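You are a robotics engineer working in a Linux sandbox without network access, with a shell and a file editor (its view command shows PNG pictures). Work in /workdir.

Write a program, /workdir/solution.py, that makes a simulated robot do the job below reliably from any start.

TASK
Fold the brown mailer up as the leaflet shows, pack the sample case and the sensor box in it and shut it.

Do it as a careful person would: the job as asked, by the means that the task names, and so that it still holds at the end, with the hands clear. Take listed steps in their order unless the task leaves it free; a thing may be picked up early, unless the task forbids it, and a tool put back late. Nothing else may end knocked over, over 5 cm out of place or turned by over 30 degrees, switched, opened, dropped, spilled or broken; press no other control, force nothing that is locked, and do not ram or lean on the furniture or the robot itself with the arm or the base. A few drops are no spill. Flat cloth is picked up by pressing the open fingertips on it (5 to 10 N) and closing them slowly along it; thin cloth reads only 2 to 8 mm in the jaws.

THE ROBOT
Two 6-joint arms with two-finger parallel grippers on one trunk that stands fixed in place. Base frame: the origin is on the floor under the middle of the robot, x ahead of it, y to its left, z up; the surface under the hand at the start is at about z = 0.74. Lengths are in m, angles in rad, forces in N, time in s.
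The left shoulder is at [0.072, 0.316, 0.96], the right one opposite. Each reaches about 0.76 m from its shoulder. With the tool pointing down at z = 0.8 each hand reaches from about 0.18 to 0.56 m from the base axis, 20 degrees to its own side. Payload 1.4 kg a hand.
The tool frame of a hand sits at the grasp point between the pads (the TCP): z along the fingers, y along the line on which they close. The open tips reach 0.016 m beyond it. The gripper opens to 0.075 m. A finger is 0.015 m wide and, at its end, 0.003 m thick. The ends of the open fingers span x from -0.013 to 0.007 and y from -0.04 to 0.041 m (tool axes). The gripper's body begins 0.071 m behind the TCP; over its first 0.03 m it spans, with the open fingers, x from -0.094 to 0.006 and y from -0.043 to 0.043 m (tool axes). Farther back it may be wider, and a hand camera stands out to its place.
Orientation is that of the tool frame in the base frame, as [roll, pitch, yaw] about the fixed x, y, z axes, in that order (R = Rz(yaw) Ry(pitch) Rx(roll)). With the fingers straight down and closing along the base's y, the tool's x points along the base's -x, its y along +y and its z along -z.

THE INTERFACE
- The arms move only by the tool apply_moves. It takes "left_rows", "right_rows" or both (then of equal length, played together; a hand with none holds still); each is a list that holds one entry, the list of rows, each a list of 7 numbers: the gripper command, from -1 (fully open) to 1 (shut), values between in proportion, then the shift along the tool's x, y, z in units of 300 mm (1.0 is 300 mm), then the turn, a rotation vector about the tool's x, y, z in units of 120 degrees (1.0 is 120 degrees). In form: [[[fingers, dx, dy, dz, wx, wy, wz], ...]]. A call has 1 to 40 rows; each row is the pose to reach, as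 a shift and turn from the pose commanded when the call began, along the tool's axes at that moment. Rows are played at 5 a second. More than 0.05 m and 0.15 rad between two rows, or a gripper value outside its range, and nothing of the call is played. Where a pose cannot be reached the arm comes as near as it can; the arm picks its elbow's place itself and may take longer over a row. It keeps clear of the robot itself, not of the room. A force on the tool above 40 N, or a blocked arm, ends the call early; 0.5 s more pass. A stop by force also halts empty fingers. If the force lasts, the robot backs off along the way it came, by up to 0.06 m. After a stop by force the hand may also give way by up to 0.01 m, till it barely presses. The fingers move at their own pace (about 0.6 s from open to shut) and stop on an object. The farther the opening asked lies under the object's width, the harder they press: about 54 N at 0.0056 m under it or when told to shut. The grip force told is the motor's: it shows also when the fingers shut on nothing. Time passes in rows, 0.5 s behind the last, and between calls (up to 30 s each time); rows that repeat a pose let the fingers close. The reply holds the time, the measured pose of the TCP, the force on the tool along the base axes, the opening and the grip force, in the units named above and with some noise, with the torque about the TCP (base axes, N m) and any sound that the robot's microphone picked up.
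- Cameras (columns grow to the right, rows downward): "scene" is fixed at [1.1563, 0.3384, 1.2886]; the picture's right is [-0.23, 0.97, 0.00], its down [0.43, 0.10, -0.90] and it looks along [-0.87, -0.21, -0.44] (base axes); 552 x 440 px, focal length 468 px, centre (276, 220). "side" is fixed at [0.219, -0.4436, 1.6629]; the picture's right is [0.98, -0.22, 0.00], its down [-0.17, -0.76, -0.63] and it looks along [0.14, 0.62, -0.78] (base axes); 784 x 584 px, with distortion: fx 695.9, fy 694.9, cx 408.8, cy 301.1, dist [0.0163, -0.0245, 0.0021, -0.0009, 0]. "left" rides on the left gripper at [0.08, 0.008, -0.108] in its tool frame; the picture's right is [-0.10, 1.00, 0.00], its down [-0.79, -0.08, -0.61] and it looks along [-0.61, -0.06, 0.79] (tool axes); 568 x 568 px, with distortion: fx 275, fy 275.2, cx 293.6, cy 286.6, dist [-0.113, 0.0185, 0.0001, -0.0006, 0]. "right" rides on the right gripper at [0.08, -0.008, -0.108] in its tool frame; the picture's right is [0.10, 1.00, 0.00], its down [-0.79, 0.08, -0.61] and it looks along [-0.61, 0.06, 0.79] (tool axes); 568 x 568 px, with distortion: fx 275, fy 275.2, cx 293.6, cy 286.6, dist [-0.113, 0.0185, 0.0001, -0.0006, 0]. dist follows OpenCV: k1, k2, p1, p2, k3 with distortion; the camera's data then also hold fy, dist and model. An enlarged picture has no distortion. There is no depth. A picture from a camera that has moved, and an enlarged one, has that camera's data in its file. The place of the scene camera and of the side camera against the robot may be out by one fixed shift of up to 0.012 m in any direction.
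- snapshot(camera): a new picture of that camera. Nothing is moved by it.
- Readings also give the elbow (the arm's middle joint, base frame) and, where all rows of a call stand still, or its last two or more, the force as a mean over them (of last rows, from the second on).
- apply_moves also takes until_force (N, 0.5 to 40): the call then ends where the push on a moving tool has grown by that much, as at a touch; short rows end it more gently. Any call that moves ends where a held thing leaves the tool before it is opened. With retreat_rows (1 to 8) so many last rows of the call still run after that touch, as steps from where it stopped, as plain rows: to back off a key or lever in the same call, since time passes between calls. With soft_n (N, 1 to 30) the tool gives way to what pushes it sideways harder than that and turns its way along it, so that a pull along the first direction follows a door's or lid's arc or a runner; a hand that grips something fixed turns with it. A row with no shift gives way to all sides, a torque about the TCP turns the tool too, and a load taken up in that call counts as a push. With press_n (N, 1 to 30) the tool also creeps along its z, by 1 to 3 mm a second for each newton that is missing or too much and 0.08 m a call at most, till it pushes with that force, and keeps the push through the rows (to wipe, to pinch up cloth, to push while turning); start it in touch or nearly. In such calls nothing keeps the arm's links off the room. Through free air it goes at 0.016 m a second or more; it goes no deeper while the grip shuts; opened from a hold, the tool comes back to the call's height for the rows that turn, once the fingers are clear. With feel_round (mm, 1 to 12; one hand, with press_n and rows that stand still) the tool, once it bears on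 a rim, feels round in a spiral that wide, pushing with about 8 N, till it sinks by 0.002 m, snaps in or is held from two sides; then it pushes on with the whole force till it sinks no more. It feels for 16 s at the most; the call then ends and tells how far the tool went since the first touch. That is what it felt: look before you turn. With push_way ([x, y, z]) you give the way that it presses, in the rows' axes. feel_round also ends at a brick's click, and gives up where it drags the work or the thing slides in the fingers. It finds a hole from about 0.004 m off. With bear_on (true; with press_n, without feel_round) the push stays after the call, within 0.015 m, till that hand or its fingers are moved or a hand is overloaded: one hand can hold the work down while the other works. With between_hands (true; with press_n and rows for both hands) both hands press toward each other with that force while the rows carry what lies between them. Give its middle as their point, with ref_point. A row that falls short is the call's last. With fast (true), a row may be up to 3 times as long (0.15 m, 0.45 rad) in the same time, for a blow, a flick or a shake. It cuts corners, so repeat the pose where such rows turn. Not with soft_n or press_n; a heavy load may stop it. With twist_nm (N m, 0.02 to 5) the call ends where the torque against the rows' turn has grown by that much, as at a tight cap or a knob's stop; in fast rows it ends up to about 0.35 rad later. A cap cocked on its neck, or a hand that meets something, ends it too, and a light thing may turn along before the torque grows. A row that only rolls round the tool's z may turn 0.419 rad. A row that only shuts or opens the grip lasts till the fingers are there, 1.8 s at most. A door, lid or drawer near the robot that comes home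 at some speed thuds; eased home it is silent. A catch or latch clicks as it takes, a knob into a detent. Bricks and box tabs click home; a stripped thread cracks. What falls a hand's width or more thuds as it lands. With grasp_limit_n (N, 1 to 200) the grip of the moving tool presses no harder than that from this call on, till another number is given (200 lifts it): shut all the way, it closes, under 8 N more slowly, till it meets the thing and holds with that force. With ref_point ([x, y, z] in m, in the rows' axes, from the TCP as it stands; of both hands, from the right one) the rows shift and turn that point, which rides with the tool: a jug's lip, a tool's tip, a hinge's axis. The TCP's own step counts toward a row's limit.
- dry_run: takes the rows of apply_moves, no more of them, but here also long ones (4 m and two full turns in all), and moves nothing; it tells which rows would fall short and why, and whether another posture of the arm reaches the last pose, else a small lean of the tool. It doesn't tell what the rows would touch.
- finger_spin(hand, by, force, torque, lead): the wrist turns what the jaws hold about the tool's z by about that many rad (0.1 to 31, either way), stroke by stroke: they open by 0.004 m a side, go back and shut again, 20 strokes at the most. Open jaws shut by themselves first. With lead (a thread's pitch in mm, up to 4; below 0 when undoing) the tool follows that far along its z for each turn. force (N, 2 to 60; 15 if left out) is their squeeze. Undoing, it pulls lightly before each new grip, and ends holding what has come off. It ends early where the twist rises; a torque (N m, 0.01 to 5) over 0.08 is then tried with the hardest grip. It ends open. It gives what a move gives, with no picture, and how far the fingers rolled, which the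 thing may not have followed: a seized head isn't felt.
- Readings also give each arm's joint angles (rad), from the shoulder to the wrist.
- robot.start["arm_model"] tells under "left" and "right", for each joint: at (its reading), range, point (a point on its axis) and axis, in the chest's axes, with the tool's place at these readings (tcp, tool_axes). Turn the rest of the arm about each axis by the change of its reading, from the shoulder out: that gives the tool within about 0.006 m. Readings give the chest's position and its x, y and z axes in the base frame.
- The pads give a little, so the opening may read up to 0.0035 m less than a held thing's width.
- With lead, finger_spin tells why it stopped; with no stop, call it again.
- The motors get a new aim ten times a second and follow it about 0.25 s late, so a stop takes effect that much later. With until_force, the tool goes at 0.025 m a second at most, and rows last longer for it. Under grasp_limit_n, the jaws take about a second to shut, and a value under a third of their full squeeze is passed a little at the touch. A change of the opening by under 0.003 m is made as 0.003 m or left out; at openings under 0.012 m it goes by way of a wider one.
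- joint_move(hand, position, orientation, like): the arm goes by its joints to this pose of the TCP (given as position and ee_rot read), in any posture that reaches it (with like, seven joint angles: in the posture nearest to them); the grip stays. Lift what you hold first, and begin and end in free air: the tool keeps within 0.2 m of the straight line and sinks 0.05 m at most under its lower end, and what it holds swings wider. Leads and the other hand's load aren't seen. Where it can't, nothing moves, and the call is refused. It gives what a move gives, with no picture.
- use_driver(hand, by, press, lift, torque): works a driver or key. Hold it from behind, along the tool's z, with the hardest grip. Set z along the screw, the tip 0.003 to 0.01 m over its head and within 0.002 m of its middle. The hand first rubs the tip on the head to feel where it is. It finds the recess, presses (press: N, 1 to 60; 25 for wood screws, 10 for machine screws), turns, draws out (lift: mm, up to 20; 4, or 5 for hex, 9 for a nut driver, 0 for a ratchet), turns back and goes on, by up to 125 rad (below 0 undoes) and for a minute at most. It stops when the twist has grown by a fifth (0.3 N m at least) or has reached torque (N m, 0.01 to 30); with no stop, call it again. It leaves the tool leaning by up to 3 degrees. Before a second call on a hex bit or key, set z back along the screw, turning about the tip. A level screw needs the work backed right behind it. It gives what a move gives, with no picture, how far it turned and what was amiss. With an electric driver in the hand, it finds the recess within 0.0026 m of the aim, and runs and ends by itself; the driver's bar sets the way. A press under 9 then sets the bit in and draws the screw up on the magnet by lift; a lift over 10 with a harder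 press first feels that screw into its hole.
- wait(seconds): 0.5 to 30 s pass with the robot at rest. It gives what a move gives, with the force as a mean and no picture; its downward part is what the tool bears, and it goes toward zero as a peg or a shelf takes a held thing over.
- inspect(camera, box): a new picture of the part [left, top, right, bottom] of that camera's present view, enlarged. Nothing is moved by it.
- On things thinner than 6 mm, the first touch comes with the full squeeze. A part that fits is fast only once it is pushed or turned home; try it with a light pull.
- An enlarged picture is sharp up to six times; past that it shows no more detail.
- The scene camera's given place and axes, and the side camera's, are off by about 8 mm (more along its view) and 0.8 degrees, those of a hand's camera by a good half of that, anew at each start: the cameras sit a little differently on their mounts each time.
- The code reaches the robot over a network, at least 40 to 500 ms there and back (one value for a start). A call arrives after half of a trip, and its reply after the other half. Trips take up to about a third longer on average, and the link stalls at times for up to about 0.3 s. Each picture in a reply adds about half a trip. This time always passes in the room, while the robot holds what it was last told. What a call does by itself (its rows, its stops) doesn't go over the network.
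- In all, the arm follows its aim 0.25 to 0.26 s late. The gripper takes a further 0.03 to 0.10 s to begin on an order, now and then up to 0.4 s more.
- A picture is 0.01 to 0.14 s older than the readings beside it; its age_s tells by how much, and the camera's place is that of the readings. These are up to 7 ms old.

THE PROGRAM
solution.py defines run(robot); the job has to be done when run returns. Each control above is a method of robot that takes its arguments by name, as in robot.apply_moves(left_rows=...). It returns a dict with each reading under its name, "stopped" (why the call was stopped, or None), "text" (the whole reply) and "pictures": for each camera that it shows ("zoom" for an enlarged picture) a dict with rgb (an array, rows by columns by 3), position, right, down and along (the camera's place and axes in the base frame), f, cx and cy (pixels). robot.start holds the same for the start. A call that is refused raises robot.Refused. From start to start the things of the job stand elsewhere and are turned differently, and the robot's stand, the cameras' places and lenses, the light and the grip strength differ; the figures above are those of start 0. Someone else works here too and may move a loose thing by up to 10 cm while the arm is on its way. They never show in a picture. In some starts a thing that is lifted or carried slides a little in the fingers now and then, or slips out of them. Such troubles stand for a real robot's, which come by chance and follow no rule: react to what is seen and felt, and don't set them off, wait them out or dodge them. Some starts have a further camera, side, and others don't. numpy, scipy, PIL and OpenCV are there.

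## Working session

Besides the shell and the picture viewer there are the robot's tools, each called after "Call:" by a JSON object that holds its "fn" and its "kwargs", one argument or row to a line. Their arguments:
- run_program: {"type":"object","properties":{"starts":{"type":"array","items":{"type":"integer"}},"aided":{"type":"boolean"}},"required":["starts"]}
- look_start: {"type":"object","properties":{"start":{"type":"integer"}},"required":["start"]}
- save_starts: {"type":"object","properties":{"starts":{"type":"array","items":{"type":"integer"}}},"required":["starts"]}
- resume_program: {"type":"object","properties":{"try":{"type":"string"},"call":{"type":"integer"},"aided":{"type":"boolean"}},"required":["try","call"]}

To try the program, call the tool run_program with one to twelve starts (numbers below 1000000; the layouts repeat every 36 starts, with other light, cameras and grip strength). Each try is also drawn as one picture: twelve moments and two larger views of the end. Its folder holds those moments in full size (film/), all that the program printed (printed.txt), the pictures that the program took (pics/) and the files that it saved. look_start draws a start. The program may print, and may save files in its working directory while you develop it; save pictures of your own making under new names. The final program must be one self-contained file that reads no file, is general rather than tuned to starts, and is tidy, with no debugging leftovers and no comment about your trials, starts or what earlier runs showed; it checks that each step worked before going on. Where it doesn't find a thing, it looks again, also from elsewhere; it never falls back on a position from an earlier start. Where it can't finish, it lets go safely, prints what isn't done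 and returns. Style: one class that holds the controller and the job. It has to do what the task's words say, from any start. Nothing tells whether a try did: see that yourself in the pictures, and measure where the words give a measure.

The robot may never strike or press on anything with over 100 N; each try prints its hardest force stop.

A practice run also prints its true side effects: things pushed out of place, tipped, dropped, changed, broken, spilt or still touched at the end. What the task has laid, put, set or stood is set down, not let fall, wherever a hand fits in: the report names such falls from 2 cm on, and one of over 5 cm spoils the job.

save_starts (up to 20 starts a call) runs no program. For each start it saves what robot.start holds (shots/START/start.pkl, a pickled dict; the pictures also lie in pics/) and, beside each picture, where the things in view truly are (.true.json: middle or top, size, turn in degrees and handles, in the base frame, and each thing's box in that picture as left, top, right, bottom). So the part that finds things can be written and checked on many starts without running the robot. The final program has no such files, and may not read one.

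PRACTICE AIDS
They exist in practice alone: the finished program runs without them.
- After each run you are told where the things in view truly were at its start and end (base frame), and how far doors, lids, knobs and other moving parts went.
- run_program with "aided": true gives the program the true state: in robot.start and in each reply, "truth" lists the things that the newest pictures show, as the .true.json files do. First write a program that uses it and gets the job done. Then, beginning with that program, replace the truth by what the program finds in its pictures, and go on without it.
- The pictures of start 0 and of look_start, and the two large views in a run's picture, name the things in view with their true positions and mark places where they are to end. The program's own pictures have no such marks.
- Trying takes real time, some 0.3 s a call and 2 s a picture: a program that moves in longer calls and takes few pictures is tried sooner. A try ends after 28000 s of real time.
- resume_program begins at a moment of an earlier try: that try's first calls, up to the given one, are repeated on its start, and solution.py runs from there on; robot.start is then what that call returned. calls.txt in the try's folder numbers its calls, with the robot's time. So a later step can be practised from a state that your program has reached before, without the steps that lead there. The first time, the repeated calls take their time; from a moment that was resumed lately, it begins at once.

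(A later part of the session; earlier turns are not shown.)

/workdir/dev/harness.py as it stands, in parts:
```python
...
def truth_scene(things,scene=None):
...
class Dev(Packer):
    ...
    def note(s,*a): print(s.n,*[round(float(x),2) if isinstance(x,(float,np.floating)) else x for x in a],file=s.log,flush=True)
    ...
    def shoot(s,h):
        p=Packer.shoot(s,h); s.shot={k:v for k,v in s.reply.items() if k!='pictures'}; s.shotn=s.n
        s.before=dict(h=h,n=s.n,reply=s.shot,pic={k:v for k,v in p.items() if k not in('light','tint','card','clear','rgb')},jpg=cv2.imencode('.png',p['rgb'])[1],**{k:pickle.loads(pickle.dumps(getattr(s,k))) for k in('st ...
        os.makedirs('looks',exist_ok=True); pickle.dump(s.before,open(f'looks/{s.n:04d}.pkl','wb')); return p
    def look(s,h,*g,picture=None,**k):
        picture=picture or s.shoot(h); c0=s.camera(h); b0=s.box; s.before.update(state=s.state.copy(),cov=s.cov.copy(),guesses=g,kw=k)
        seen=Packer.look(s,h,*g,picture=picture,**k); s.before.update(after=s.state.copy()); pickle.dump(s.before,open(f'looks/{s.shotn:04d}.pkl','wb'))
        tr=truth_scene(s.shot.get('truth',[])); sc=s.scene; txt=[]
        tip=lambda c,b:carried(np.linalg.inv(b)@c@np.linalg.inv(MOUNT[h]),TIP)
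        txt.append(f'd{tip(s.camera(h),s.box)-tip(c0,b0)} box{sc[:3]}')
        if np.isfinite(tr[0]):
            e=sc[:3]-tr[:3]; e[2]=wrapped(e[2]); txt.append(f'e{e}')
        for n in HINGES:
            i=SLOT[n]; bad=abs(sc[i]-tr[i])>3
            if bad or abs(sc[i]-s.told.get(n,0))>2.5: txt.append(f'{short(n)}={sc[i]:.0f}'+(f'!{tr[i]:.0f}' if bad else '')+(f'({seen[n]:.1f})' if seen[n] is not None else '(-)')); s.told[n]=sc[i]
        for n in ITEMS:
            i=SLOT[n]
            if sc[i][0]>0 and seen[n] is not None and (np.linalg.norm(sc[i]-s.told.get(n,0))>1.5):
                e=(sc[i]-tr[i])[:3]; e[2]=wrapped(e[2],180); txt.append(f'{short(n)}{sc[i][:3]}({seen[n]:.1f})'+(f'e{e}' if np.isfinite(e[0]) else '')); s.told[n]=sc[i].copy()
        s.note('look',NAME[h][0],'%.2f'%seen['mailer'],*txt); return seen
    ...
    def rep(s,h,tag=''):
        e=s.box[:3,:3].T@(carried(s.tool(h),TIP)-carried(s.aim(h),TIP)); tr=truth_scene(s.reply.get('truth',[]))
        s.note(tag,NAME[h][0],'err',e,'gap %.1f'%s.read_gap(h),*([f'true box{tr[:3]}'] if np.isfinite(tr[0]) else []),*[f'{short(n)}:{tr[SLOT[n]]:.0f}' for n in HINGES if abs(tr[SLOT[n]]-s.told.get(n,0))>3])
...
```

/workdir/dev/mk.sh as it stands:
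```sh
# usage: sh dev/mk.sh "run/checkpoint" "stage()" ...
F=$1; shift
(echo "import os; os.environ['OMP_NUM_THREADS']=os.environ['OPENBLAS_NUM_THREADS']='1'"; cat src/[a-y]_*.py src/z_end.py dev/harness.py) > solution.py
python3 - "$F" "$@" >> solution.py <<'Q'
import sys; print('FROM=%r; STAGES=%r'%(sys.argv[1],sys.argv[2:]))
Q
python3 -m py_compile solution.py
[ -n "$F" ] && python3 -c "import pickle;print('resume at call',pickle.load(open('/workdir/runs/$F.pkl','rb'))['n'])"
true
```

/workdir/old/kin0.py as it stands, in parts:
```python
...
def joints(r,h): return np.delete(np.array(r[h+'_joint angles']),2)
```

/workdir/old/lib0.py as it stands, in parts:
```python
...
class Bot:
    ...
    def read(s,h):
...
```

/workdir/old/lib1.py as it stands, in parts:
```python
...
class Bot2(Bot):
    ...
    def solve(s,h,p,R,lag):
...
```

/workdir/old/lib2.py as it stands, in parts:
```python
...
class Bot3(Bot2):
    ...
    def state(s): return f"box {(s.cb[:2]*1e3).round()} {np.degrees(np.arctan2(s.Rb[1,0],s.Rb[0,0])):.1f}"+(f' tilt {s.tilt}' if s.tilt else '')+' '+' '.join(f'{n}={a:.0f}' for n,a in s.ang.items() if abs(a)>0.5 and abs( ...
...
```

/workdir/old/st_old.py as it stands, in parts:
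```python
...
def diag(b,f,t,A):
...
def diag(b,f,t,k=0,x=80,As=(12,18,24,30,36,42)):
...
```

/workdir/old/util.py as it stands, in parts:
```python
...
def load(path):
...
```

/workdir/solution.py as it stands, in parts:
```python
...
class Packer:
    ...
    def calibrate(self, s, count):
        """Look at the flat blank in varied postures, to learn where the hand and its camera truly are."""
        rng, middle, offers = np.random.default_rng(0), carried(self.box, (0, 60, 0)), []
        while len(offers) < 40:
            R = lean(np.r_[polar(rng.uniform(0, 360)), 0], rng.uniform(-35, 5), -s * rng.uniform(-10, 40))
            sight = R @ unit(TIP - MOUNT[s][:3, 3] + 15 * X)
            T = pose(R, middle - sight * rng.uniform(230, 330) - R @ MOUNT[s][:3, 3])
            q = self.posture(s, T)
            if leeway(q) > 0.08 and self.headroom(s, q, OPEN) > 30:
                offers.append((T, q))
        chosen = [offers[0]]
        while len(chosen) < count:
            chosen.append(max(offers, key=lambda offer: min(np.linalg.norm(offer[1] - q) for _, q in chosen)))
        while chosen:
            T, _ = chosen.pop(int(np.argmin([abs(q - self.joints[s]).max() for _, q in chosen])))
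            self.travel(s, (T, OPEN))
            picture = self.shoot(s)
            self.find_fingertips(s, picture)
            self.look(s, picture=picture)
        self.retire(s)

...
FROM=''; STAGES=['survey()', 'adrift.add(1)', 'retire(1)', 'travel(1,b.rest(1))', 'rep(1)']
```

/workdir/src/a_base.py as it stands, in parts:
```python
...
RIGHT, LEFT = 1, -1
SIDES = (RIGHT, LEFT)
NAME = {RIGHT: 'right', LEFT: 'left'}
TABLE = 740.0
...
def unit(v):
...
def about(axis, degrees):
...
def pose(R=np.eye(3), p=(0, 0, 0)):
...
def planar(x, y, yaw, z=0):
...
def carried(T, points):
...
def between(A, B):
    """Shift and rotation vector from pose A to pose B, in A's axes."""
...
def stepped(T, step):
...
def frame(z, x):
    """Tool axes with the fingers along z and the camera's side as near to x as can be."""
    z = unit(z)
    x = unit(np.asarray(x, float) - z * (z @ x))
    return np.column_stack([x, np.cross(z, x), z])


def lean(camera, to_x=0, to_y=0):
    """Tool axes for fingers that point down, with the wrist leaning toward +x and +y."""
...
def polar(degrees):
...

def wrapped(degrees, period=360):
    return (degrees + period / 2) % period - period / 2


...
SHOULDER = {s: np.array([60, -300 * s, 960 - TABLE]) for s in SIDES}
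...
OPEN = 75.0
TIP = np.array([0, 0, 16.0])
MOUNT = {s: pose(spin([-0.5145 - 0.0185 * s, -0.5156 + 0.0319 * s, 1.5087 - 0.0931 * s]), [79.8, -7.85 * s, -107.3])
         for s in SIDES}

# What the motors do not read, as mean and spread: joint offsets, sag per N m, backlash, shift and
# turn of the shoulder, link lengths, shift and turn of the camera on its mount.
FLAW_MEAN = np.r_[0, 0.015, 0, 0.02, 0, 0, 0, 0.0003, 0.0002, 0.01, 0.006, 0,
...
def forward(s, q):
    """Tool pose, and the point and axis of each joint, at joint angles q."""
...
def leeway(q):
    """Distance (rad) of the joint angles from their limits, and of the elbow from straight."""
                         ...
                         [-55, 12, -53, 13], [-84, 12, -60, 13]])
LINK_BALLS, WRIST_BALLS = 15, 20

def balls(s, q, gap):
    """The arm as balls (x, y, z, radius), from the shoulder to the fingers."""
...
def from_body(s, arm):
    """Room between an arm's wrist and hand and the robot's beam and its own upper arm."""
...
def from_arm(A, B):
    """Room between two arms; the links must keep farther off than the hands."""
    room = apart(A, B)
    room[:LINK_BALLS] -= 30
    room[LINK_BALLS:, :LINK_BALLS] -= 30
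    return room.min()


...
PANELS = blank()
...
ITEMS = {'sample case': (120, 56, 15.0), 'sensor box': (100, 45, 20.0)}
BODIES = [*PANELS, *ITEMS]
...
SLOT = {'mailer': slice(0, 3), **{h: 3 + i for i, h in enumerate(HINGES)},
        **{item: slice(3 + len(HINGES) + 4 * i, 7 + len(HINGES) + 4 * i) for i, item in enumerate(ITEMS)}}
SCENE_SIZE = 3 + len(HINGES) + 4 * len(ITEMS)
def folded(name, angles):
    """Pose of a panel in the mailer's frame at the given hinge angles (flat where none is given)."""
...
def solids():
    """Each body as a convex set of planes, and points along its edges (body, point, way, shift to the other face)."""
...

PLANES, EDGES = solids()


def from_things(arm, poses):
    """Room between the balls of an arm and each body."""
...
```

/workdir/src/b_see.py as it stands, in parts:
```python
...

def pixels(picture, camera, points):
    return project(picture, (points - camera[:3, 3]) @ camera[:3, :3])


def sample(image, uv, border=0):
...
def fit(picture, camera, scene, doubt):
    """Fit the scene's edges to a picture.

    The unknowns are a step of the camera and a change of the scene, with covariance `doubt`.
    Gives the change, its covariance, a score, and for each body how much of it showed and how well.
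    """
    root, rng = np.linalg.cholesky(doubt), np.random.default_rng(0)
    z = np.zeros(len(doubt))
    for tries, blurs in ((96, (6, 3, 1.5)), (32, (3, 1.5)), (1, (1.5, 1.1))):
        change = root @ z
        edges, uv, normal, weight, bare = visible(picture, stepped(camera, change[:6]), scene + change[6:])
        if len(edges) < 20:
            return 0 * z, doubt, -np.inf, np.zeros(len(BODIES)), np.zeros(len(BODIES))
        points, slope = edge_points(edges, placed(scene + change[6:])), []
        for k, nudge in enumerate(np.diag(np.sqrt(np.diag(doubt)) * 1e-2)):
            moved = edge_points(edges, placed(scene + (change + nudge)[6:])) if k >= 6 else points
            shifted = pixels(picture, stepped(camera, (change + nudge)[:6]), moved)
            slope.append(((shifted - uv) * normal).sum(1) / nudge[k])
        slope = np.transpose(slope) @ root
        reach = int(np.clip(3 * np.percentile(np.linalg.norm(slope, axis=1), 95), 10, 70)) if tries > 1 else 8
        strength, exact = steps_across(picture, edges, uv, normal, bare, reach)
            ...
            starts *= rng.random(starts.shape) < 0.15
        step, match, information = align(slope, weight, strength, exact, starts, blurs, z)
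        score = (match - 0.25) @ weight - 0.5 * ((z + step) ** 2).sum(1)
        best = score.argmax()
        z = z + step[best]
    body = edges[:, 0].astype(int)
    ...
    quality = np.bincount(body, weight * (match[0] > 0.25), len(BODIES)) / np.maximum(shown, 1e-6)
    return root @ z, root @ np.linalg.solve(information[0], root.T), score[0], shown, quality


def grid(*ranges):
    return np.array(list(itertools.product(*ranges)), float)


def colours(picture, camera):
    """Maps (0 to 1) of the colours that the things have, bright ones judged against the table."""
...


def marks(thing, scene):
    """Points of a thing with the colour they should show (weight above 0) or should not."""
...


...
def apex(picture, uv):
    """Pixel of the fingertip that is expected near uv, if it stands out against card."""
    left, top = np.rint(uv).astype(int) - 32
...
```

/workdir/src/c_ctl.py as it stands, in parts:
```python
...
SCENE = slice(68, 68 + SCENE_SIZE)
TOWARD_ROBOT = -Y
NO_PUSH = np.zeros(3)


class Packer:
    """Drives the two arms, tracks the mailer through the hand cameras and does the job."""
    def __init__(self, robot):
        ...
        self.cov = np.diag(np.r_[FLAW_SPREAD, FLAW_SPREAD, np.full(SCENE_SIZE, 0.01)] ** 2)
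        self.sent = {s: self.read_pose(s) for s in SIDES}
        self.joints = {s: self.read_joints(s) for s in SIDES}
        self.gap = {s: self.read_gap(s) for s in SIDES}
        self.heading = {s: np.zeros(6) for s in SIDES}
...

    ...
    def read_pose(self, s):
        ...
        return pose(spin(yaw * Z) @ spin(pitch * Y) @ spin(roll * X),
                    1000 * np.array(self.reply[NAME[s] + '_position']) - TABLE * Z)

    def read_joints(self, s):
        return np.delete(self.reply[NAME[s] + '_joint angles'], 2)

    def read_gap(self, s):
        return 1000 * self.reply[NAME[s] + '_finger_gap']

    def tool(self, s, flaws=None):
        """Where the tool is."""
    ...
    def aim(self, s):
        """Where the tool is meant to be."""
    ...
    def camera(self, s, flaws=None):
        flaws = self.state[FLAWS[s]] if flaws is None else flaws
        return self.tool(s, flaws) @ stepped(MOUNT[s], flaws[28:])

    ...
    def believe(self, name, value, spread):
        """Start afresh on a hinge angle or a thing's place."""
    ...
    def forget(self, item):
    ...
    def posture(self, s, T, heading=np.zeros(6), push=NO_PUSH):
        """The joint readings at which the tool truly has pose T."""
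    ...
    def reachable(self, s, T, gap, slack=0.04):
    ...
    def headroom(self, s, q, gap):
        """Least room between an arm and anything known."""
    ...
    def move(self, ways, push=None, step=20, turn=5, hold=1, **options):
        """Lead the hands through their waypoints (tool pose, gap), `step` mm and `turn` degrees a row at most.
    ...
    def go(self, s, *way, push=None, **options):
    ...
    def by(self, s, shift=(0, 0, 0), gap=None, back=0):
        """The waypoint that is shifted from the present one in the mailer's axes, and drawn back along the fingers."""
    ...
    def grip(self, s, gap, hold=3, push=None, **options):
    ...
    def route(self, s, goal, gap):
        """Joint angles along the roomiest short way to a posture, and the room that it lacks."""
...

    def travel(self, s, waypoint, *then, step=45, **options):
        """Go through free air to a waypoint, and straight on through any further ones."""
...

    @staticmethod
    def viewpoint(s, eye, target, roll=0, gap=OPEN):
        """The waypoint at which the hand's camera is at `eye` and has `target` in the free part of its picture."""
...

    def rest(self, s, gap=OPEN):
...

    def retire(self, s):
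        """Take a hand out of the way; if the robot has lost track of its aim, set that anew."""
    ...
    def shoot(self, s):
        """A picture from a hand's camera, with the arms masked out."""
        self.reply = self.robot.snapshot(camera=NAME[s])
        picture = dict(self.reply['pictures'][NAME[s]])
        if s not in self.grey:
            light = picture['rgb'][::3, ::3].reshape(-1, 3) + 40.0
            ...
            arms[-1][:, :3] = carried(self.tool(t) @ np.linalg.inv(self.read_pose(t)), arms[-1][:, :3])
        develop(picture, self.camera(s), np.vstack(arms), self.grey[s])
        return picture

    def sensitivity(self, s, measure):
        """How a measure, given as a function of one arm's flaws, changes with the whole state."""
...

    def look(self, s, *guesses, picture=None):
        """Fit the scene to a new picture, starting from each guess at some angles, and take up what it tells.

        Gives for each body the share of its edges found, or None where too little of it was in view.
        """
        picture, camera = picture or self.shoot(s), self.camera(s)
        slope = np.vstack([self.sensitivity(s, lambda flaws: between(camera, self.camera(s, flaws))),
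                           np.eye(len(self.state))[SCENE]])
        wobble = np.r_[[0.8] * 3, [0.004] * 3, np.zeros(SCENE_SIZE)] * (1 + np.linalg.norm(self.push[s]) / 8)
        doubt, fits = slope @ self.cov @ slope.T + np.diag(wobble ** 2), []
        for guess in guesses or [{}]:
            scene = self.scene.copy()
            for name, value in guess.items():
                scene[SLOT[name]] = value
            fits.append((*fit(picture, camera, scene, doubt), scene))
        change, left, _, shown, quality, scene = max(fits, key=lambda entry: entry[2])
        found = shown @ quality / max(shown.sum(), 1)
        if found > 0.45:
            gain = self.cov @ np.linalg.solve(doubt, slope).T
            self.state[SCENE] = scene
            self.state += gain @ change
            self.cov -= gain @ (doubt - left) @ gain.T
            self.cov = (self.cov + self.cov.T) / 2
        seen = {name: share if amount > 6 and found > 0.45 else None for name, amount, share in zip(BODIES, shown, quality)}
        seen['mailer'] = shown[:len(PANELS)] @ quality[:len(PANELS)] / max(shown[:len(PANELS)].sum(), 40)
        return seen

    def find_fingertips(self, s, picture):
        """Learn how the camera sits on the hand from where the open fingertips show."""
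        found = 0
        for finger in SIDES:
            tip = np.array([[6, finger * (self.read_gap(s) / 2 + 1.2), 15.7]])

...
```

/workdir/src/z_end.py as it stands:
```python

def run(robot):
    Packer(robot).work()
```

```bash
cd /workdir; python3 - <<'P'
s=open('src/c_ctl.py').read()
s=s.replace("""        self.sent = {s: self.read_pose(s) for s in SIDES}
""","""        self.sent = {s: self.read_pose(s) for s in SIDES}
        self.mount = {s: np.linalg.inv(self.sent[s]) @ mounted(self.reply['pictures'][NAME[s]]) for s in SIDES}
""")
s=s.replace("MOUNT[s]","self.mount[s]").replace("    @staticmethod\n    def viewpoint(s,","    def viewpoint(self, s,")
s=s.replace("""        self.reply = self.robot.snapshot(camera=NAME[s])
        picture = dict(self.reply['pictures'][NAME[s]])
""","""        picture = dict(self.robot.snapshot(camera=NAME[s])['pictures'][NAME[s]])
""")
s=s.replace("np.vstack(arms), self.grey[s])","np.vstack([*arms, BEAM_BALLS]), self.grey[s])")
a=s.index("    def look(self"); b=s.index("    def find_fingertips")
s=s[:a]+'''    def look(self, s, *guesses, picture=None):
        """Fit the scene to a new picture, starting from each guess at some angles, and take up what it tells.

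        Gives for each body the share of its edges found, or None where too little of it was in view.
        """
        picture, camera = picture or self.shoot(s), self.camera(s)
        slope = np.vstack([self.sensitivity(s, lambda flaws: between(camera, self.camera(s, flaws))),
                           np.eye(len(self.state))[SCENE]])
        wobble = np.r_[[0.8] * 3, [0.004] * 3, np.zeros(SCENE_SIZE)] * (1 + np.linalg.norm(self.push[s]) / 8)
        doubt, fits = slope @ self.cov @ slope.T + np.diag(wobble ** 2), []
        for guess, moved in itertools.product(guesses or [{}], (False, True)):
            scene, wider = self.scene.copy(), doubt.copy()
            wider[6:9, 6:9] += moved * np.diag(np.square(SHOVED))
            for name, value in guess.items():
                scene[SLOT[name]] = value
            score, *result = fit(picture, camera, scene, wider)
            fits.append((score - moved * (4 + 0.1 * abs(score)), moved, scene, wider, *result))
        _, moved, scene, doubt, change, left, shown, quality = max(fits, key=lambda entry: entry[0])
        found = shown @ quality / max(shown.sum(), 1)
        if found > 0.45:
            self.doubt('mailer', moved * SHOVED)
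            gain = self.cov @ np.linalg.solve(doubt, slope).T
            self.state[SCENE] = scene
            self.state += gain @ change
            self.cov -= gain @ (doubt - left) @ gain.T
            self.cov = (self.cov + self.cov.T) / 2
        seen = {name: share if amount > 6 and found > 0.45 else None for name, amount, share in zip(BODIES, shown, quality)}
        seen['mailer'] = shown[:len(PANELS)] @ quality[:len(PANELS)] / max(shown[:len(PANELS)].sum(), 40)
        return seen

'''+s[b:]
s=s.replace("NO_PUSH = np.zeros(3)\n","NO_PUSH = np.zeros(3)\nNUDGED, SHOVED = np.array([4, 4, 1.5]), np.array([20, 20, 5])\n")
open('src/c_ctl.py','w').write(s)
s=open('src/b_see.py').read()
s=s.replace("return 0 * z, doubt, -np.inf, np.zeros","return -1e3, 0 * z, doubt, np.zeros").replace("return root @ z, root @ np.linalg.solve(information[0], root.T), score[0], shown","return score[0], root @ z, root @ np.linalg.solve(information[0], root.T), shown").replace("Gives the change, its covariance, a score, and","Gives a score, the change, its covariance, and")
s=s.replace("def pixels(picture",'''def mounted(picture):
    """The camera's pose as the motors read it."""
    return pose(frame(picture['along'], picture['right']), 1000 * np.array(picture['position']) - TABLE * Z)


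def pixels(picture''')
g=s[s.index("def grid("):s.index("def colours(")]; s=s.replace(g,'')
open('src/b_see.py','w').write(s)
s=open('src/a_base.py').read()
a=s.index("MOUNT = "); b=s.index("\n# What the motors")
s=s[:a]+s[b:]
s=s.replace("def wrapped(",g+"def wrapped(")
s=s.replace("LINK_BALLS, WRIST_BALLS","BEAM_BALLS = grid((50, 115), range(-360, 361, 40), [835 - TABLE], [50])\nLINK_BALLS, WRIST_BALLS")
s=s.replace("    z = unit(z)\n    x = unit(np.asarray(x, float) - z * (z @ x))","    z = unit(z)\n    x = unit(np.asarray(x, float) - z * (z @ np.asarray(x)))")
open('src/a_base.py','w').write(s)
s=open('dev/harness.py').read()
s=s.replace("            return r\n        return call","            d.truth=r.get('truth',[])\n            return r\n        return call")
s=s.replace("s.shot={k:v for k,v in s.reply.items() if k!='pictures'};","s.shot={k:v for k,v in s.reply.items() if k!='pictures'}; s.shot['truth']=s.truth;")
s=s.replace("np.linalg.inv(MOUNT[h])","np.linalg.inv(s.mount[h])").replace("'gap','heading')","'gap','heading','mount')").replace("tr=truth_scene(s.reply.get('truth',[]))","tr=truth_scene(s.truth)")
open('dev/harness.py','w').write(s)
P
cat > src/d_job.py <<'P'
    # ------------------------------------------------------------ finding things

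    def attempt(self, what, act, tries=3):
        """Do a step, and after a mishap let go, find the mailer again and repeat it."""
        for _ in range(tries):
            try:
                return act()
            except RuntimeError as mishap:
                print(f'{what}: {mishap}')
                self.let_go()
                self.find_mailer()
        raise RuntimeError('could not ' + what)

    def let_go(self):
        """Open the fingers a little, draw both hands back and take them out of the way."""
        for s in SIDES:
            if self.headroom(s, self.joints[s], self.gap[s]) < 25:
                self.grip(s, max(self.gap[s], min(self.read_gap(s) + 14, OPEN)), push=NO_PUSH, grasp_limit_n=200)
                self.go(s, self.by(s, (0, 0, 15), back=50))
        for s in sorted(SIDES, key=lambda t: self.route(t, self.posture(t, self.rest(t)[0]), self.gap[t])[1]):
            self.retire(s)

    def view(self, s):
        picture = self.shoot(s)
        return picture, self.camera(s), colours(picture, self.camera(s))

    def overview(self, sides=SIDES, aside=0):
        """Views of the whole table."""
        views = []
        for s in sides:
            for eye, target in (((330, -300, 380), (540, -330, 0)), ((340, -170, 380), (560, -30, 0)),
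                                ((330, -170, 380), (370, -30, 0))):
                eye, target = np.multiply(eye, (1, s, 1)), np.multiply(target, (1, s, 1))
                self.travel(s, self.viewpoint(s, eye - aside * (s * Y + Z), target, -s * aside / 2))
                views.append(self.view(s))
            self.retire(s)
        return views

    def sight(self, s, *guesses):
        """Look, and insist that the mailer is seen."""
        seen = self.look(s, *guesses)
        if seen['mailer'] < 0.5:
            raise RuntimeError('the mailer is not where it was')
        return seen

    def find_mailer(self):
        """With the hands at rest, find where the mailer has got to and how it is folded."""
        self.doubt('mailer', NUDGED)
        for aside in (None, 0, 60):
            if aside is not None:
                place, _ = hunt(self.overview(aside=aside), marks('mailer', self.scene), self.value('mailer'),
                                (160, 160, 60))
                self.believe('mailer', place, (10, 10, 3))
            if min([self.look(s)['mailer'] for s in SIDES]) > 0.55:
                return
        raise RuntimeError('cannot find the mailer')

    def survey(self):
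        """Find the flat blank, the items, and the free part of the table."""
        self.let_go()
        for aside in (0, 50, 90):
            views = self.overview(aside=aside)
            place, score = hunt(views, marks('mailer', self.scene), (420, 50, 0), (260, 400, 180))
            self.note('mailer',place,score)
            if score > 0.8:
                break
        else:
            raise RuntimeError('cannot find the mailer')
        self.believe('mailer', place, (12, 12, 3))
        for s in SIDES:
            self.attempt('measure the hands against the blank', lambda: self.calibrate(s))
        views = self.overview()
        self.table = table_map(views)
        self.depth = min(TABLE_CELLS[(self.table < 8) & (abs(TABLE_CELLS[..., 1]) < 150) & (TABLE_CELLS[..., 0] > 600), 0],
                         default=900) + 4
        self.note('depth',self.depth)
        for item in ITEMS:
            self.find_item(item, views)

    def calibrate(self, s, count=8):
        """Look at the flat blank in varied postures, to learn where the hand and its camera truly are."""
        rng, middle, offers = np.random.default_rng(0), carried(self.box, (0, 60, 0)), []
        for _ in range(3000):
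            R = lean(np.r_[polar(rng.uniform(0, 360)), 0], rng.uniform(-35, 5), -s * rng.uniform(-10, 40))
            sight = R @ unit(TIP - self.mount[s][:3, 3] + 15 * X)
            T = pose(R, middle - sight * rng.uniform(230, 330) - R @ self.mount[s][:3, 3])
            q = self.posture(s, T)
            if len(offers) < 50 and leeway(q) > 0.08 and self.headroom(s, q, OPEN) > 30:
                offers.append((T, q))
            if len(offers) == 50:
                break
        chosen, tips = offers[:1], 0
        while chosen and len(chosen) < count:
            chosen.append(max(offers, key=lambda offer: min(np.linalg.norm(offer[1] - q) for _, q in chosen)))
        while chosen:
            T, _ = chosen.pop(int(np.argmin([abs(q - self.joints[s]).max() for _, q in chosen])))
            self.travel(s, (T, OPEN))
            picture = self.shoot(s)
            tips += self.find_fingertips(s, picture)
            if self.look(s, picture=picture)['mailer'] < 0.5:
                raise RuntimeError('the mailer is not where it was')
        self.retire(s)
        if tips < 3:
            raise RuntimeError('the fingertips did not show')

    def find_item(self, item, views=()):
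        for aside in (None, 0, 50, 90)[not views:]:
            views = views if aside is None else self.overview(aside=aside)
            place, score = hunt(views, marks(item, self.scene), (480, 50, 0), (350, 680, 180))
            self.note(item,place,score)
            if score > 0.55:
                return self.believe(item, (*place, 0), (6, 6, 6, 0.01))
        raise RuntimeError('cannot find the ' + item)

    # ------------------------------------------------------------ handling the items

    def grasps(self, item):
        """Ways to take an item across its width, as hand and tool pose in the item's frame, the upright first."""
        ways = grid(SIDES, SIDES, (0, 12, -12, 24, -24, 36, -36), (0, 6, -6, 12, -12), (0, 15, -15, 30, -30))
        for s, flip, along, across, offset in sorted(ways, key=lambda w: abs(w[2:]) @ (1, 3, 0.7)):
            R = lean(flip * X, along, across)
            low = (ITEMS[item][1] / 2 + 10) * abs(R[2, 1]) + 6 * abs(R[2, 0])
            yield int(s), pose(R, np.array([offset, 0, max(5, 2 + low)]) - R @ TIP)

    def grasp(self, item, upright=False):
        """The best grasp within reach for an item where it lies, or None."""
        place = planar(*self.value(item))
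        for s, hold in self.grasps(item):
            if upright and hold[2, 2] > -0.999:
                return None
            if all(self.reachable(s, pose(p=z * Z) @ place @ hold, OPEN) for z in (0, 45)):
                return s, hold
        return None

    def pick(self, item, upright=False):
        """Take an item off the table; gives the hand and the tool's pose in the item's frame."""
        for _ in range(6):
            way = self.grasp(item, upright) or self.grasp(item)
            if way is None:
                raise RuntimeError(f'the {item} is out of reach')
            (s, hold), before = way, self.value(item)
            if self.headroom(-s, self.joints[-s], self.gap[-s]) < 60:
                self.retire(-s)
            self.travel(s, (pose(p=45 * Z) @ planar(*before) @ hold, OPEN))
            self.doubt(item, (5, 5, 4, 0))
            if (self.look(s)[item] or 0) < 0.6:
                place, score = hunt([self.view(s)], marks(item, self.scene), before[:3], (130, 130, 180))
                self.note(item,'near',place,score)
                self.believe(item, (*place, 0), (6, 6, 6, 0.01)) if score > 0.55 else self.find_item(item)
            elif np.linalg.norm(self.value(item) - before) < 12:
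                T = planar(*self.value(item)) @ hold
                self.go(s, (pose(p=28 * Z) @ T, OPEN), (T, OPEN), step=7, hold=2)
                self.grip(s, 0, hold=6, grasp_limit_n=12)
                self.rep(s,'grasp')
                if self.holds(s, item):
                    self.forget(item)
                    return s, hold
                self.grip(s, OPEN, grasp_limit_n=200)
                self.go(s, self.by(s, (0, 0, 45)))
        raise RuntimeError('cannot grasp the ' + item)

    def holds(self, s, item):
        return abs(self.read_gap(s) - ITEMS[item][1]) < 6

    def carry(self, s, item, *way, **options):
        self.go(s, *[(T, 0) for T in way], **options)
        if not self.holds(s, item):
            self.grip(s, OPEN, grasp_limit_n=200)
            self.go(s, self.by(s, (0, 0, 60)))
            self.retire(s)
            self.find_item(item)
            raise RuntimeError(f'the {item} slipped out')

    def slide_plan(self, goal):
        """Poses of the blank on its way to a goal; a long turn is made where the table has most room."""
        now, goal = self.value('mailer'), np.array(goal, float)
        turn = wrapped(goal[2] - now[2])
        start, end = (carried(planar(*place), PIVOT)[:2] for place in (now, goal))
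        middle = np.array([min(end[0], self.depth - 290), end[1]])
        if abs(turn) < 40:
            return [np.r_[start, now[2]], np.r_[end, now[2] + turn]]
        stops = np.linspace(now[2], now[2] + turn, int(abs(turn) / 62) + 2)
        return [np.r_[start, now[2]], *[np.r_[middle, yaw] for yaw in stops[1:-1]], np.r_[end, stops[-1]]]

    def clear_away(self, item):
        """Set an item down out of the blank's way, where it can be taken with an upright hand."""
        plan = self.slide_plan((self.flat_x, 0, -90))
        stops = [place for a, b in zip(plan[:-1], plan[1:]) for place in np.linspace(a, b, 8)]
        swept = np.vstack([carried(planar(*place), OUTLINE - PIVOT)[:, :2] for place in stops]
                          + [grid(range(260, 500, 20), (-265, 265))])

        def spare(place):
            corners = carried(planar(*place), grid((-1, 0, 1), (-1, 1), [0]) * ITEMS[item] / 2)[:, :2]
            return np.linalg.norm(swept[:, None] - corners, axis=2).min(), sample(self.table, table_cell(corners)).min()

        if spare(self.value(item))[0] > 35 and self.grasp(item, upright=True):
            return
        s, hold = self.pick(item)
        here = self.aim(s)
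        places = grid(range(240, 600, 20), -s * np.arange(240, 560, 15), range(0, 360, 30))
        room = np.array([spare(place) for place in places])
        far = np.linalg.norm(places[:, :2] - SHOULDER[s][:2], axis=1)
        merit = np.minimum(np.minimum(room[:, 0], 3 * room[:, 1] - 30), 65) - np.maximum(far - 420, 0) / 2
        turned = abs(wrapped(places[:, 2] - np.degrees(np.arctan2(*(here @ np.linalg.inv(hold))[1::-1, 0]))))
        merit -= np.linalg.norm(places[:, :2] - here[:2, 3], axis=1) / 40 + turned / 30
        for place in places[np.argsort(-merit)]:
            T = planar(*place) @ hold
            way = [pose(p=30 * Z) @ stepped(here, between(here, T) * k) for k in (0, 0.33, 0.67, 1)]
            if all(self.reachable(s, P, 50) for P in [T] + way[1:]):
                break
        self.note('park',place,*spare(place))
        self.carry(s, item, way[0], step=10)
        self.carry(s, item, *way[1:])
        self.carry(s, item, pose(p=-Z) @ T, step=5)
        self.grip(s, OPEN, grasp_limit_n=200)
        self.believe(item, (*place, 0), (6, 6, 6, 0.01))
        self.go(s, self.by(s, (0, 0, 60)))
        if (self.look(s)[item] or 0) < 0.5:
            self.find_item(item)
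        self.retire(s)

    @property
    def flat_x(self):
        """How far from the robot the flat blank is worked on: its lid must stay short of what stands behind."""
        return np.clip(self.depth - 332, 325, 390)

    def stroke(self, start, end, style=0):
        """Waypoints for two fingertips that press on the blank and take it from one pose toward another."""
        for share, phase, out, back, shift in grid((1, 0.6, 0.3), (0, 15, -15), (12, 22, 32), (12, 0, 25, -12), (0, 30, -30)):
            stops = [start + (end - start) * share * k for k in (0, 0.25, 0.5, 0.75, 1)]
            ways = {}
            for s in SIDES:
                spots = [np.r_[p[:2] + (shift - 78 * s) * polar(90 + phase + p[2] - stops[2][2]), 4] for p in stops]
                R = lean(-X, -back, -s * out) if style == 0 else lean(-s*Y,0,-s*max(out,18))
                ways[s] = [(pose(R, spot - R @ TIP), 0) for spot in spots]
                if not (sample(self.table, table_cell(np.array(spots))).min() > 12
                        and abs(carried(np.linalg.inv(self.box), spots[0])[0]) < 96):
                    break
            else:
                postures = {s: [self.posture(s, T) for T, _ in ways[s][::2]] for s in SIDES}
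                arms = {s: [balls(s, q, 0) for q in postures[s]] for s in SIDES}
                if (min(leeway(q) for s in SIDES for q in postures[s]) > 0.05
                        and min(from_body(s, arm) for s in SIDES for arm in arms[s]) > 15
                        and min(map(from_arm, arms[RIGHT], arms[LEFT])) > 15):
                    self.note('stroke',start,end,share,phase,out,back,shift)
                    return ways
        raise RuntimeError('the blank is out of reach')

    def slide(self, goal, style=0, force=3):
        """Bring the flat blank to a pose with two fingertips."""
        for _ in range(12):
            miss = self.value('mailer') - goal
            if abs(miss[0]) < 7 and abs(miss[1]) < 12 and abs(wrapped(miss[2])) < 3:
                return
            ways = self.stroke(*self.slide_plan(goal)[:2],style)
            for s in SIDES:
                self.travel(s, (pose(p=50 * Z) @ ways[s][0][0], 0))
            before = self.value('mailer')
            self.sight(RIGHT)
            if np.linalg.norm(self.value('mailer') - before) > 10:
                continue
            self.move({s: [(pose(p=14 * Z) @ way[0][0], 0), way[0]] for s, way in ways.items()}, step=8)
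            self.move({s: way[:1] for s, way in ways.items()}, {s: -force * Z for s in SIDES}, hold=2)
            self.move(ways, step=8, hold=2)
            tips = [[carried(T, TIP)[:2] for T in (ways[s][0][0], self.tool(s))] for s in SIDES]
            (a, b), (c, d) = np.subtract(*tips), np.mean(tips, 0)
            turn = np.degrees(np.arctan2(b[1], b[0]) - np.arctan2(a[1], a[0]))
            self.move({s: [self.by(s, (0, 0, 60))] for s in SIDES}, {s: NO_PUSH for s in SIDES})
            place = np.r_[d + about(Z, turn)[:2, :2] @ (before[:2] - c), before[2] + wrapped(turn)]
            self.note('expected',place)
            place, _ = hunt([self.view(s) for s in SIDES], marks('mailer', self.scene), (place + before) / 2,
                            abs(place - before) / 2 + (25, 25, 8))
            self.believe('mailer', place, (8, 8, 3))
            for s in SIDES:
                self.sight(s)
        raise RuntimeError('the blank does not come into place')

    def prepare(self):
        for item in ITEMS:
            self.attempt('clear the ' + item, lambda: self.clear_away(item))

P
python3 - <<'P'
s=open('/workdir/src/b_see.py').read()
s=s.replace("def marks(",'''TABLE_CELLS = grid(range(100, 900, 8), range(-720, 720, 8), [0]).reshape(100, 180, 3)


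def table_cell(points):
    return (points[..., 1::-1] - TABLE_CELLS[0, 0, 1::-1]) / 8


def table_map(views):
    """For each cell, how far it lies inside the dark table top; small bright things on it do not count."""
    bright = seen = 0
    for picture, camera, maps in views:
        uv = pixels(picture, camera, TABLE_CELLS)
        clear = sample(picture['clear'], uv)
        bright, seen = bright + clear * sample(maps['white'], uv), seen + clear
    beyond = cv2.morphologyEx((bright > 0.4 * seen - 0.01).astype('u1'), cv2.MORPH_CLOSE, np.ones((3, 3), 'u1'))
    _, labels, stats, _ = cv2.connectedComponentsWithStats(beyond)
    beyond &= stats[labels, cv2.CC_STAT_AREA] > 220
    return 8 * cv2.distanceTransform(1 - beyond, cv2.DIST_L2, 5)


def marks(''')
open('/workdir/src/b_see.py','w').write(s)
s=open('/workdir/src/a_base.py').read()
s=s.replace("PLANES, EDGES = solids()\n","PLANES, EDGES = solids()\nOUTLINE = EDGES[(EDGES[:, 0] < len(PANELS)) & (EDGES[:, 3] == 0), 1:4][::4]\nPIVOT = np.array([0, 60, 0])\n")
open('/workdir/src/a_base.py','w').write(s)
P
cat > dev/fake.py <<'P'
# offline robot: exact kinematics, pictures drawn from the model, no physics (the scene follows what the program expects)
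import sys,os,pickle
src=open('/workdir/solution.py').read(); exec(compile(src,'solution.py','exec'))
from scipy.spatial.transform import Rotation as Rot
LAY=pickle.load(open('/workdir/tmp/layouts.pkl','rb'))
class Fake:
    def __init__(s,n):
        s.start=pickle.load(open(f'/workdir/shots/{n}/start.pkl','rb')); s.r=dict(s.start,text='',stopped=None); s.scene=truth_scene(LAY[n].values(),np.zeros(SCENE_SIZE))
    def apply_moves(s,**k):
        for h in SIDES:
            if NAME[h]+'_rows' in k:
                W=np.array(k[NAME[h]+'_rows'][0]); assert len(W)<=40 and abs(W[:,0]).max()<=1; s.r['clock']+=0.2*len(W)/sum('rows' in a for a in k)
                w=W[-1]; T=stepped(B.sent[h],np.r_[w[1:4]*300,w[4:]*np.radians(120)]); q=B.joints[h]; T=forward(h,q)[0]
                s.r[NAME[h]+'_position']=list((T[:3,3]+TABLE*Z)/1e3); s.r[NAME[h]+'_ee_rot']=list(Rot.from_matrix(T[:3,:3]).as_euler('xyz')); s.r[NAME[h]+'_joint angles']=list(np.insert(q,2,0)); s.r[NAME[h]+'_finger_gap']=0.0375*(1-w[0])
                if w[0]==1: s.r[NAME[h]+'_finger_gap']=0.0022
        s.r['clock']+=0.7; return dict(s.r)
    def joint_move(s,**k): return dict(s.r)
    def wait(s,**k): return dict(s.r)
    def snapshot(s,camera): return {'pictures':{camera:s.start['pictures'][camera]},'text':''}
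class FDev(Dev):
    def __init__(s,robot):
        global B; B=s; Dev.__init__(s,robot)
    def shoot(s,h): return Packer.shoot(s,h)
    def look(s,h,*g,**k):
        for n,v in (g[0] if g else {}).items(): s.believe(n,v,1)
        return {n:1.0 for n in BODIES+['mailer']}
    def find_fingertips(s,h,p): return 1
    def holds(s,h,i): return True
    def rep(s,*a): pass
    def save(s,name): Dev.save(s,name)
def hunt(views,marked,middle,spread):
    for n in ITEMS:
        if len(marked)>1 and len(marked)==len(marks(n,B.scene)): return R0.scene[SLOT[n]][:3],1
    return (R0.scene[:3] if spread[2]==180 else np.array(middle) if spread[2]==60 else 2*np.array(middle)-B.value('mailer')),1
def table_map(views):
    c=TABLE_CELLS; m=(c[...,0]>DEPTH-540)&(c[...,0]<DEPTH)&(c[...,1]>-470)&(c[...,1]<640); return 8*cv2.distanceTransform(m.astype('u1'),cv2.DIST_L2,5)
Dev0=Dev; Dev=Dev
os.makedirs('/workdir/tmp/fake',exist_ok=True); os.chdir('/workdir/tmp/fake')
for a in sys.argv[1:] or ['14']:
    n,_,d=a.partition(':'); n=int(n); R0=Fake(n); DEPTH=int(d or np.clip(carried(planar(*R0.scene[:3]),PIVOT)[0]+320,660,830)); open('log.txt','w').close()
    b=FDev(R0)
    if FROM: b.__dict__.update(pickle.load(open('/workdir/runs/'+FROM+'.pkl','rb'))); R0.r=dict(b.reply,text='',stopped=None)
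    try:
        for st in STAGES: b.note('==',st); eval('b.'+st)
    except Exception: b.note(traceback.format_exc()[-700:])
    out=[l for l in open('log.txt') if not l.split(' ',2)[1:2] in(['=='],['mailer'],['sample'],['sensor'],['expected'])]
    print('--',a,'depth',DEPTH,'clock %.0f'%R0.r['clock'],'calls',b.n); print(''.join(out)[:int(os.environ.get('N',1500))])
P
sh dev/mk.sh "" "survey()" "prepare()" "slide((b.flat_x,0,-90))"; time python3 dev/fake.py 4 23 35 8
```

```text
-- 4 depth 802 clock 141 calls 80
6 TIGHT ['right'] {'limit': 9}
13 TIGHT ['left'] {'limit': 9}
54 TIGHT ['right'] {'limit': 9}
61 TIGHT ['left'] {'limit': 9}
64 depth 808.0
64 stroke [ 482.5   36.  -165. ] [ 450.     0.  -127.5] 1.0 0.0 12.0 12.0 0.0
72 stroke [ 450.1   -0.1 -127.5] [450.   0. -90.] 1.0 0.0 12.0 12.0 0.0

-- 23 depth 660 clock 168 calls 91
6 TIGHT ['right'] {'limit': 9}
13 TIGHT ['left'] {'limit': 9}
55 TIGHT ['right'] {'limit': 9}
62 TIGHT ['left'] {'limit': 9}
65 depth 664.0
68 park [ 460. -375.   30.] 66.61 52.5
74 stroke [331.7 262.1 154. ] [374.   0. 212.] 1.0 0.0 12.0 12.0 30.0
74 TIGHT ['right'] {'arms': 0, 'limit': -71}
77 TIGHT ['right', 'left'] {'body': 9}
78 TIGHT ['right', 'left'] {'body': 9}
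83 stroke [374.2   0.1 212.2] [392.   0. 270.] 1.0 0.0 12.0 12.0 0.0

-- 35 depth 660 clock 169 calls 90
6 TIGHT ['right'] {'limit': 9}
13 TIGHT ['left'] {'limit': 9}
54 TIGHT ['right'] {'limit': 9}
61 TIGHT ['left'] {'limit': 9}
64 depth 664.0
67 park [460. 360.   0.] 67.0 140.0
76 park [ 280. -375.   30.] 65.99 52.5
82 stroke [328.5  54.5 -77. ] [392.   0. -90.] 1.0 0.0 12.0 12.0 0.0

-- 8 depth 795 clock 202 calls 106
6 TIGHT ['right'] {'limit': 9}
13 TIGHT ['left'] {'limit': 9}
54 TIGHT ['right'] {'limit': 9}
61 TIGHT ['left'] {'limit': 9}
64 depth 800.0
67 park [400. 540. 180.] 71.13 72.0
76 park [ 460. -375.   30.] 64.79 52.5
82 stroke [475.4 195.7  97. ] [450.    0.  154.7] 1.0 0.0 12.0 12.0 0.0
90 stroke [450.3  -0.2 154.7] [450.    0.  212.4] 1.0 0.0 12.0 12.0 0.0
98 stroke [450.1  -0.1 212.4] [450.   0. 270.] 1.0 0.0 12.0 12.0 0.0

real	0m44.851s
user	0m40.734s
sys	0m0.344s
```

```bash
cd /workdir; ls; wc -l src/*.py dev/*.py old/*.py; cat dev/mk.sh
```

```text
__pycache__
dev
old
pics
runs
shots
solution.py
src
start0
tmp
   298 src/a_base.py
   252 src/b_see.py
   302 src/c_ctl.py
   281 src/d_job.py
     3 src/z_end.py
    47 dev/fake.py
    83 dev/harness.py
    27 dev/vis.py
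    19 old/col0.py
    22 old/e1.py
    35 old/e2.py
    16 old/e3.py
    16 old/e4.py
    15 old/e5.py
    22 old/fake.py
    35 old/flat0.py
    31 old/kin0.py
    47 old/lib0.py
    88 old/lib1.py
   101 old/lib2.py
   249 old/st.py
   229 old/st_old.py
    12 old/util.py
  2230 total
# usage: sh dev/mk.sh "run/checkpoint" "stage()" ...
F=$1; shift
(echo "import os; os.environ['OMP_NUM_THREADS']=os.environ['OPENBLAS_NUM_THREADS']='1'"; cat src/[a-y]_*.py src/z_end.py dev/harness.py) > solution.py
python3 - "$F" "$@" >> solution.py <<'Q'
import sys; print('FROM=%r; STAGES=%r'%(sys.argv[1],sys.argv[2:]))
Q
python3 -m py_compile solution.py
[ -n "$F" ] && python3 -c "import pickle;print('resume at call',pickle.load(open('/workdir/runs/$F.pkl','rb'))['n'])"
true
```

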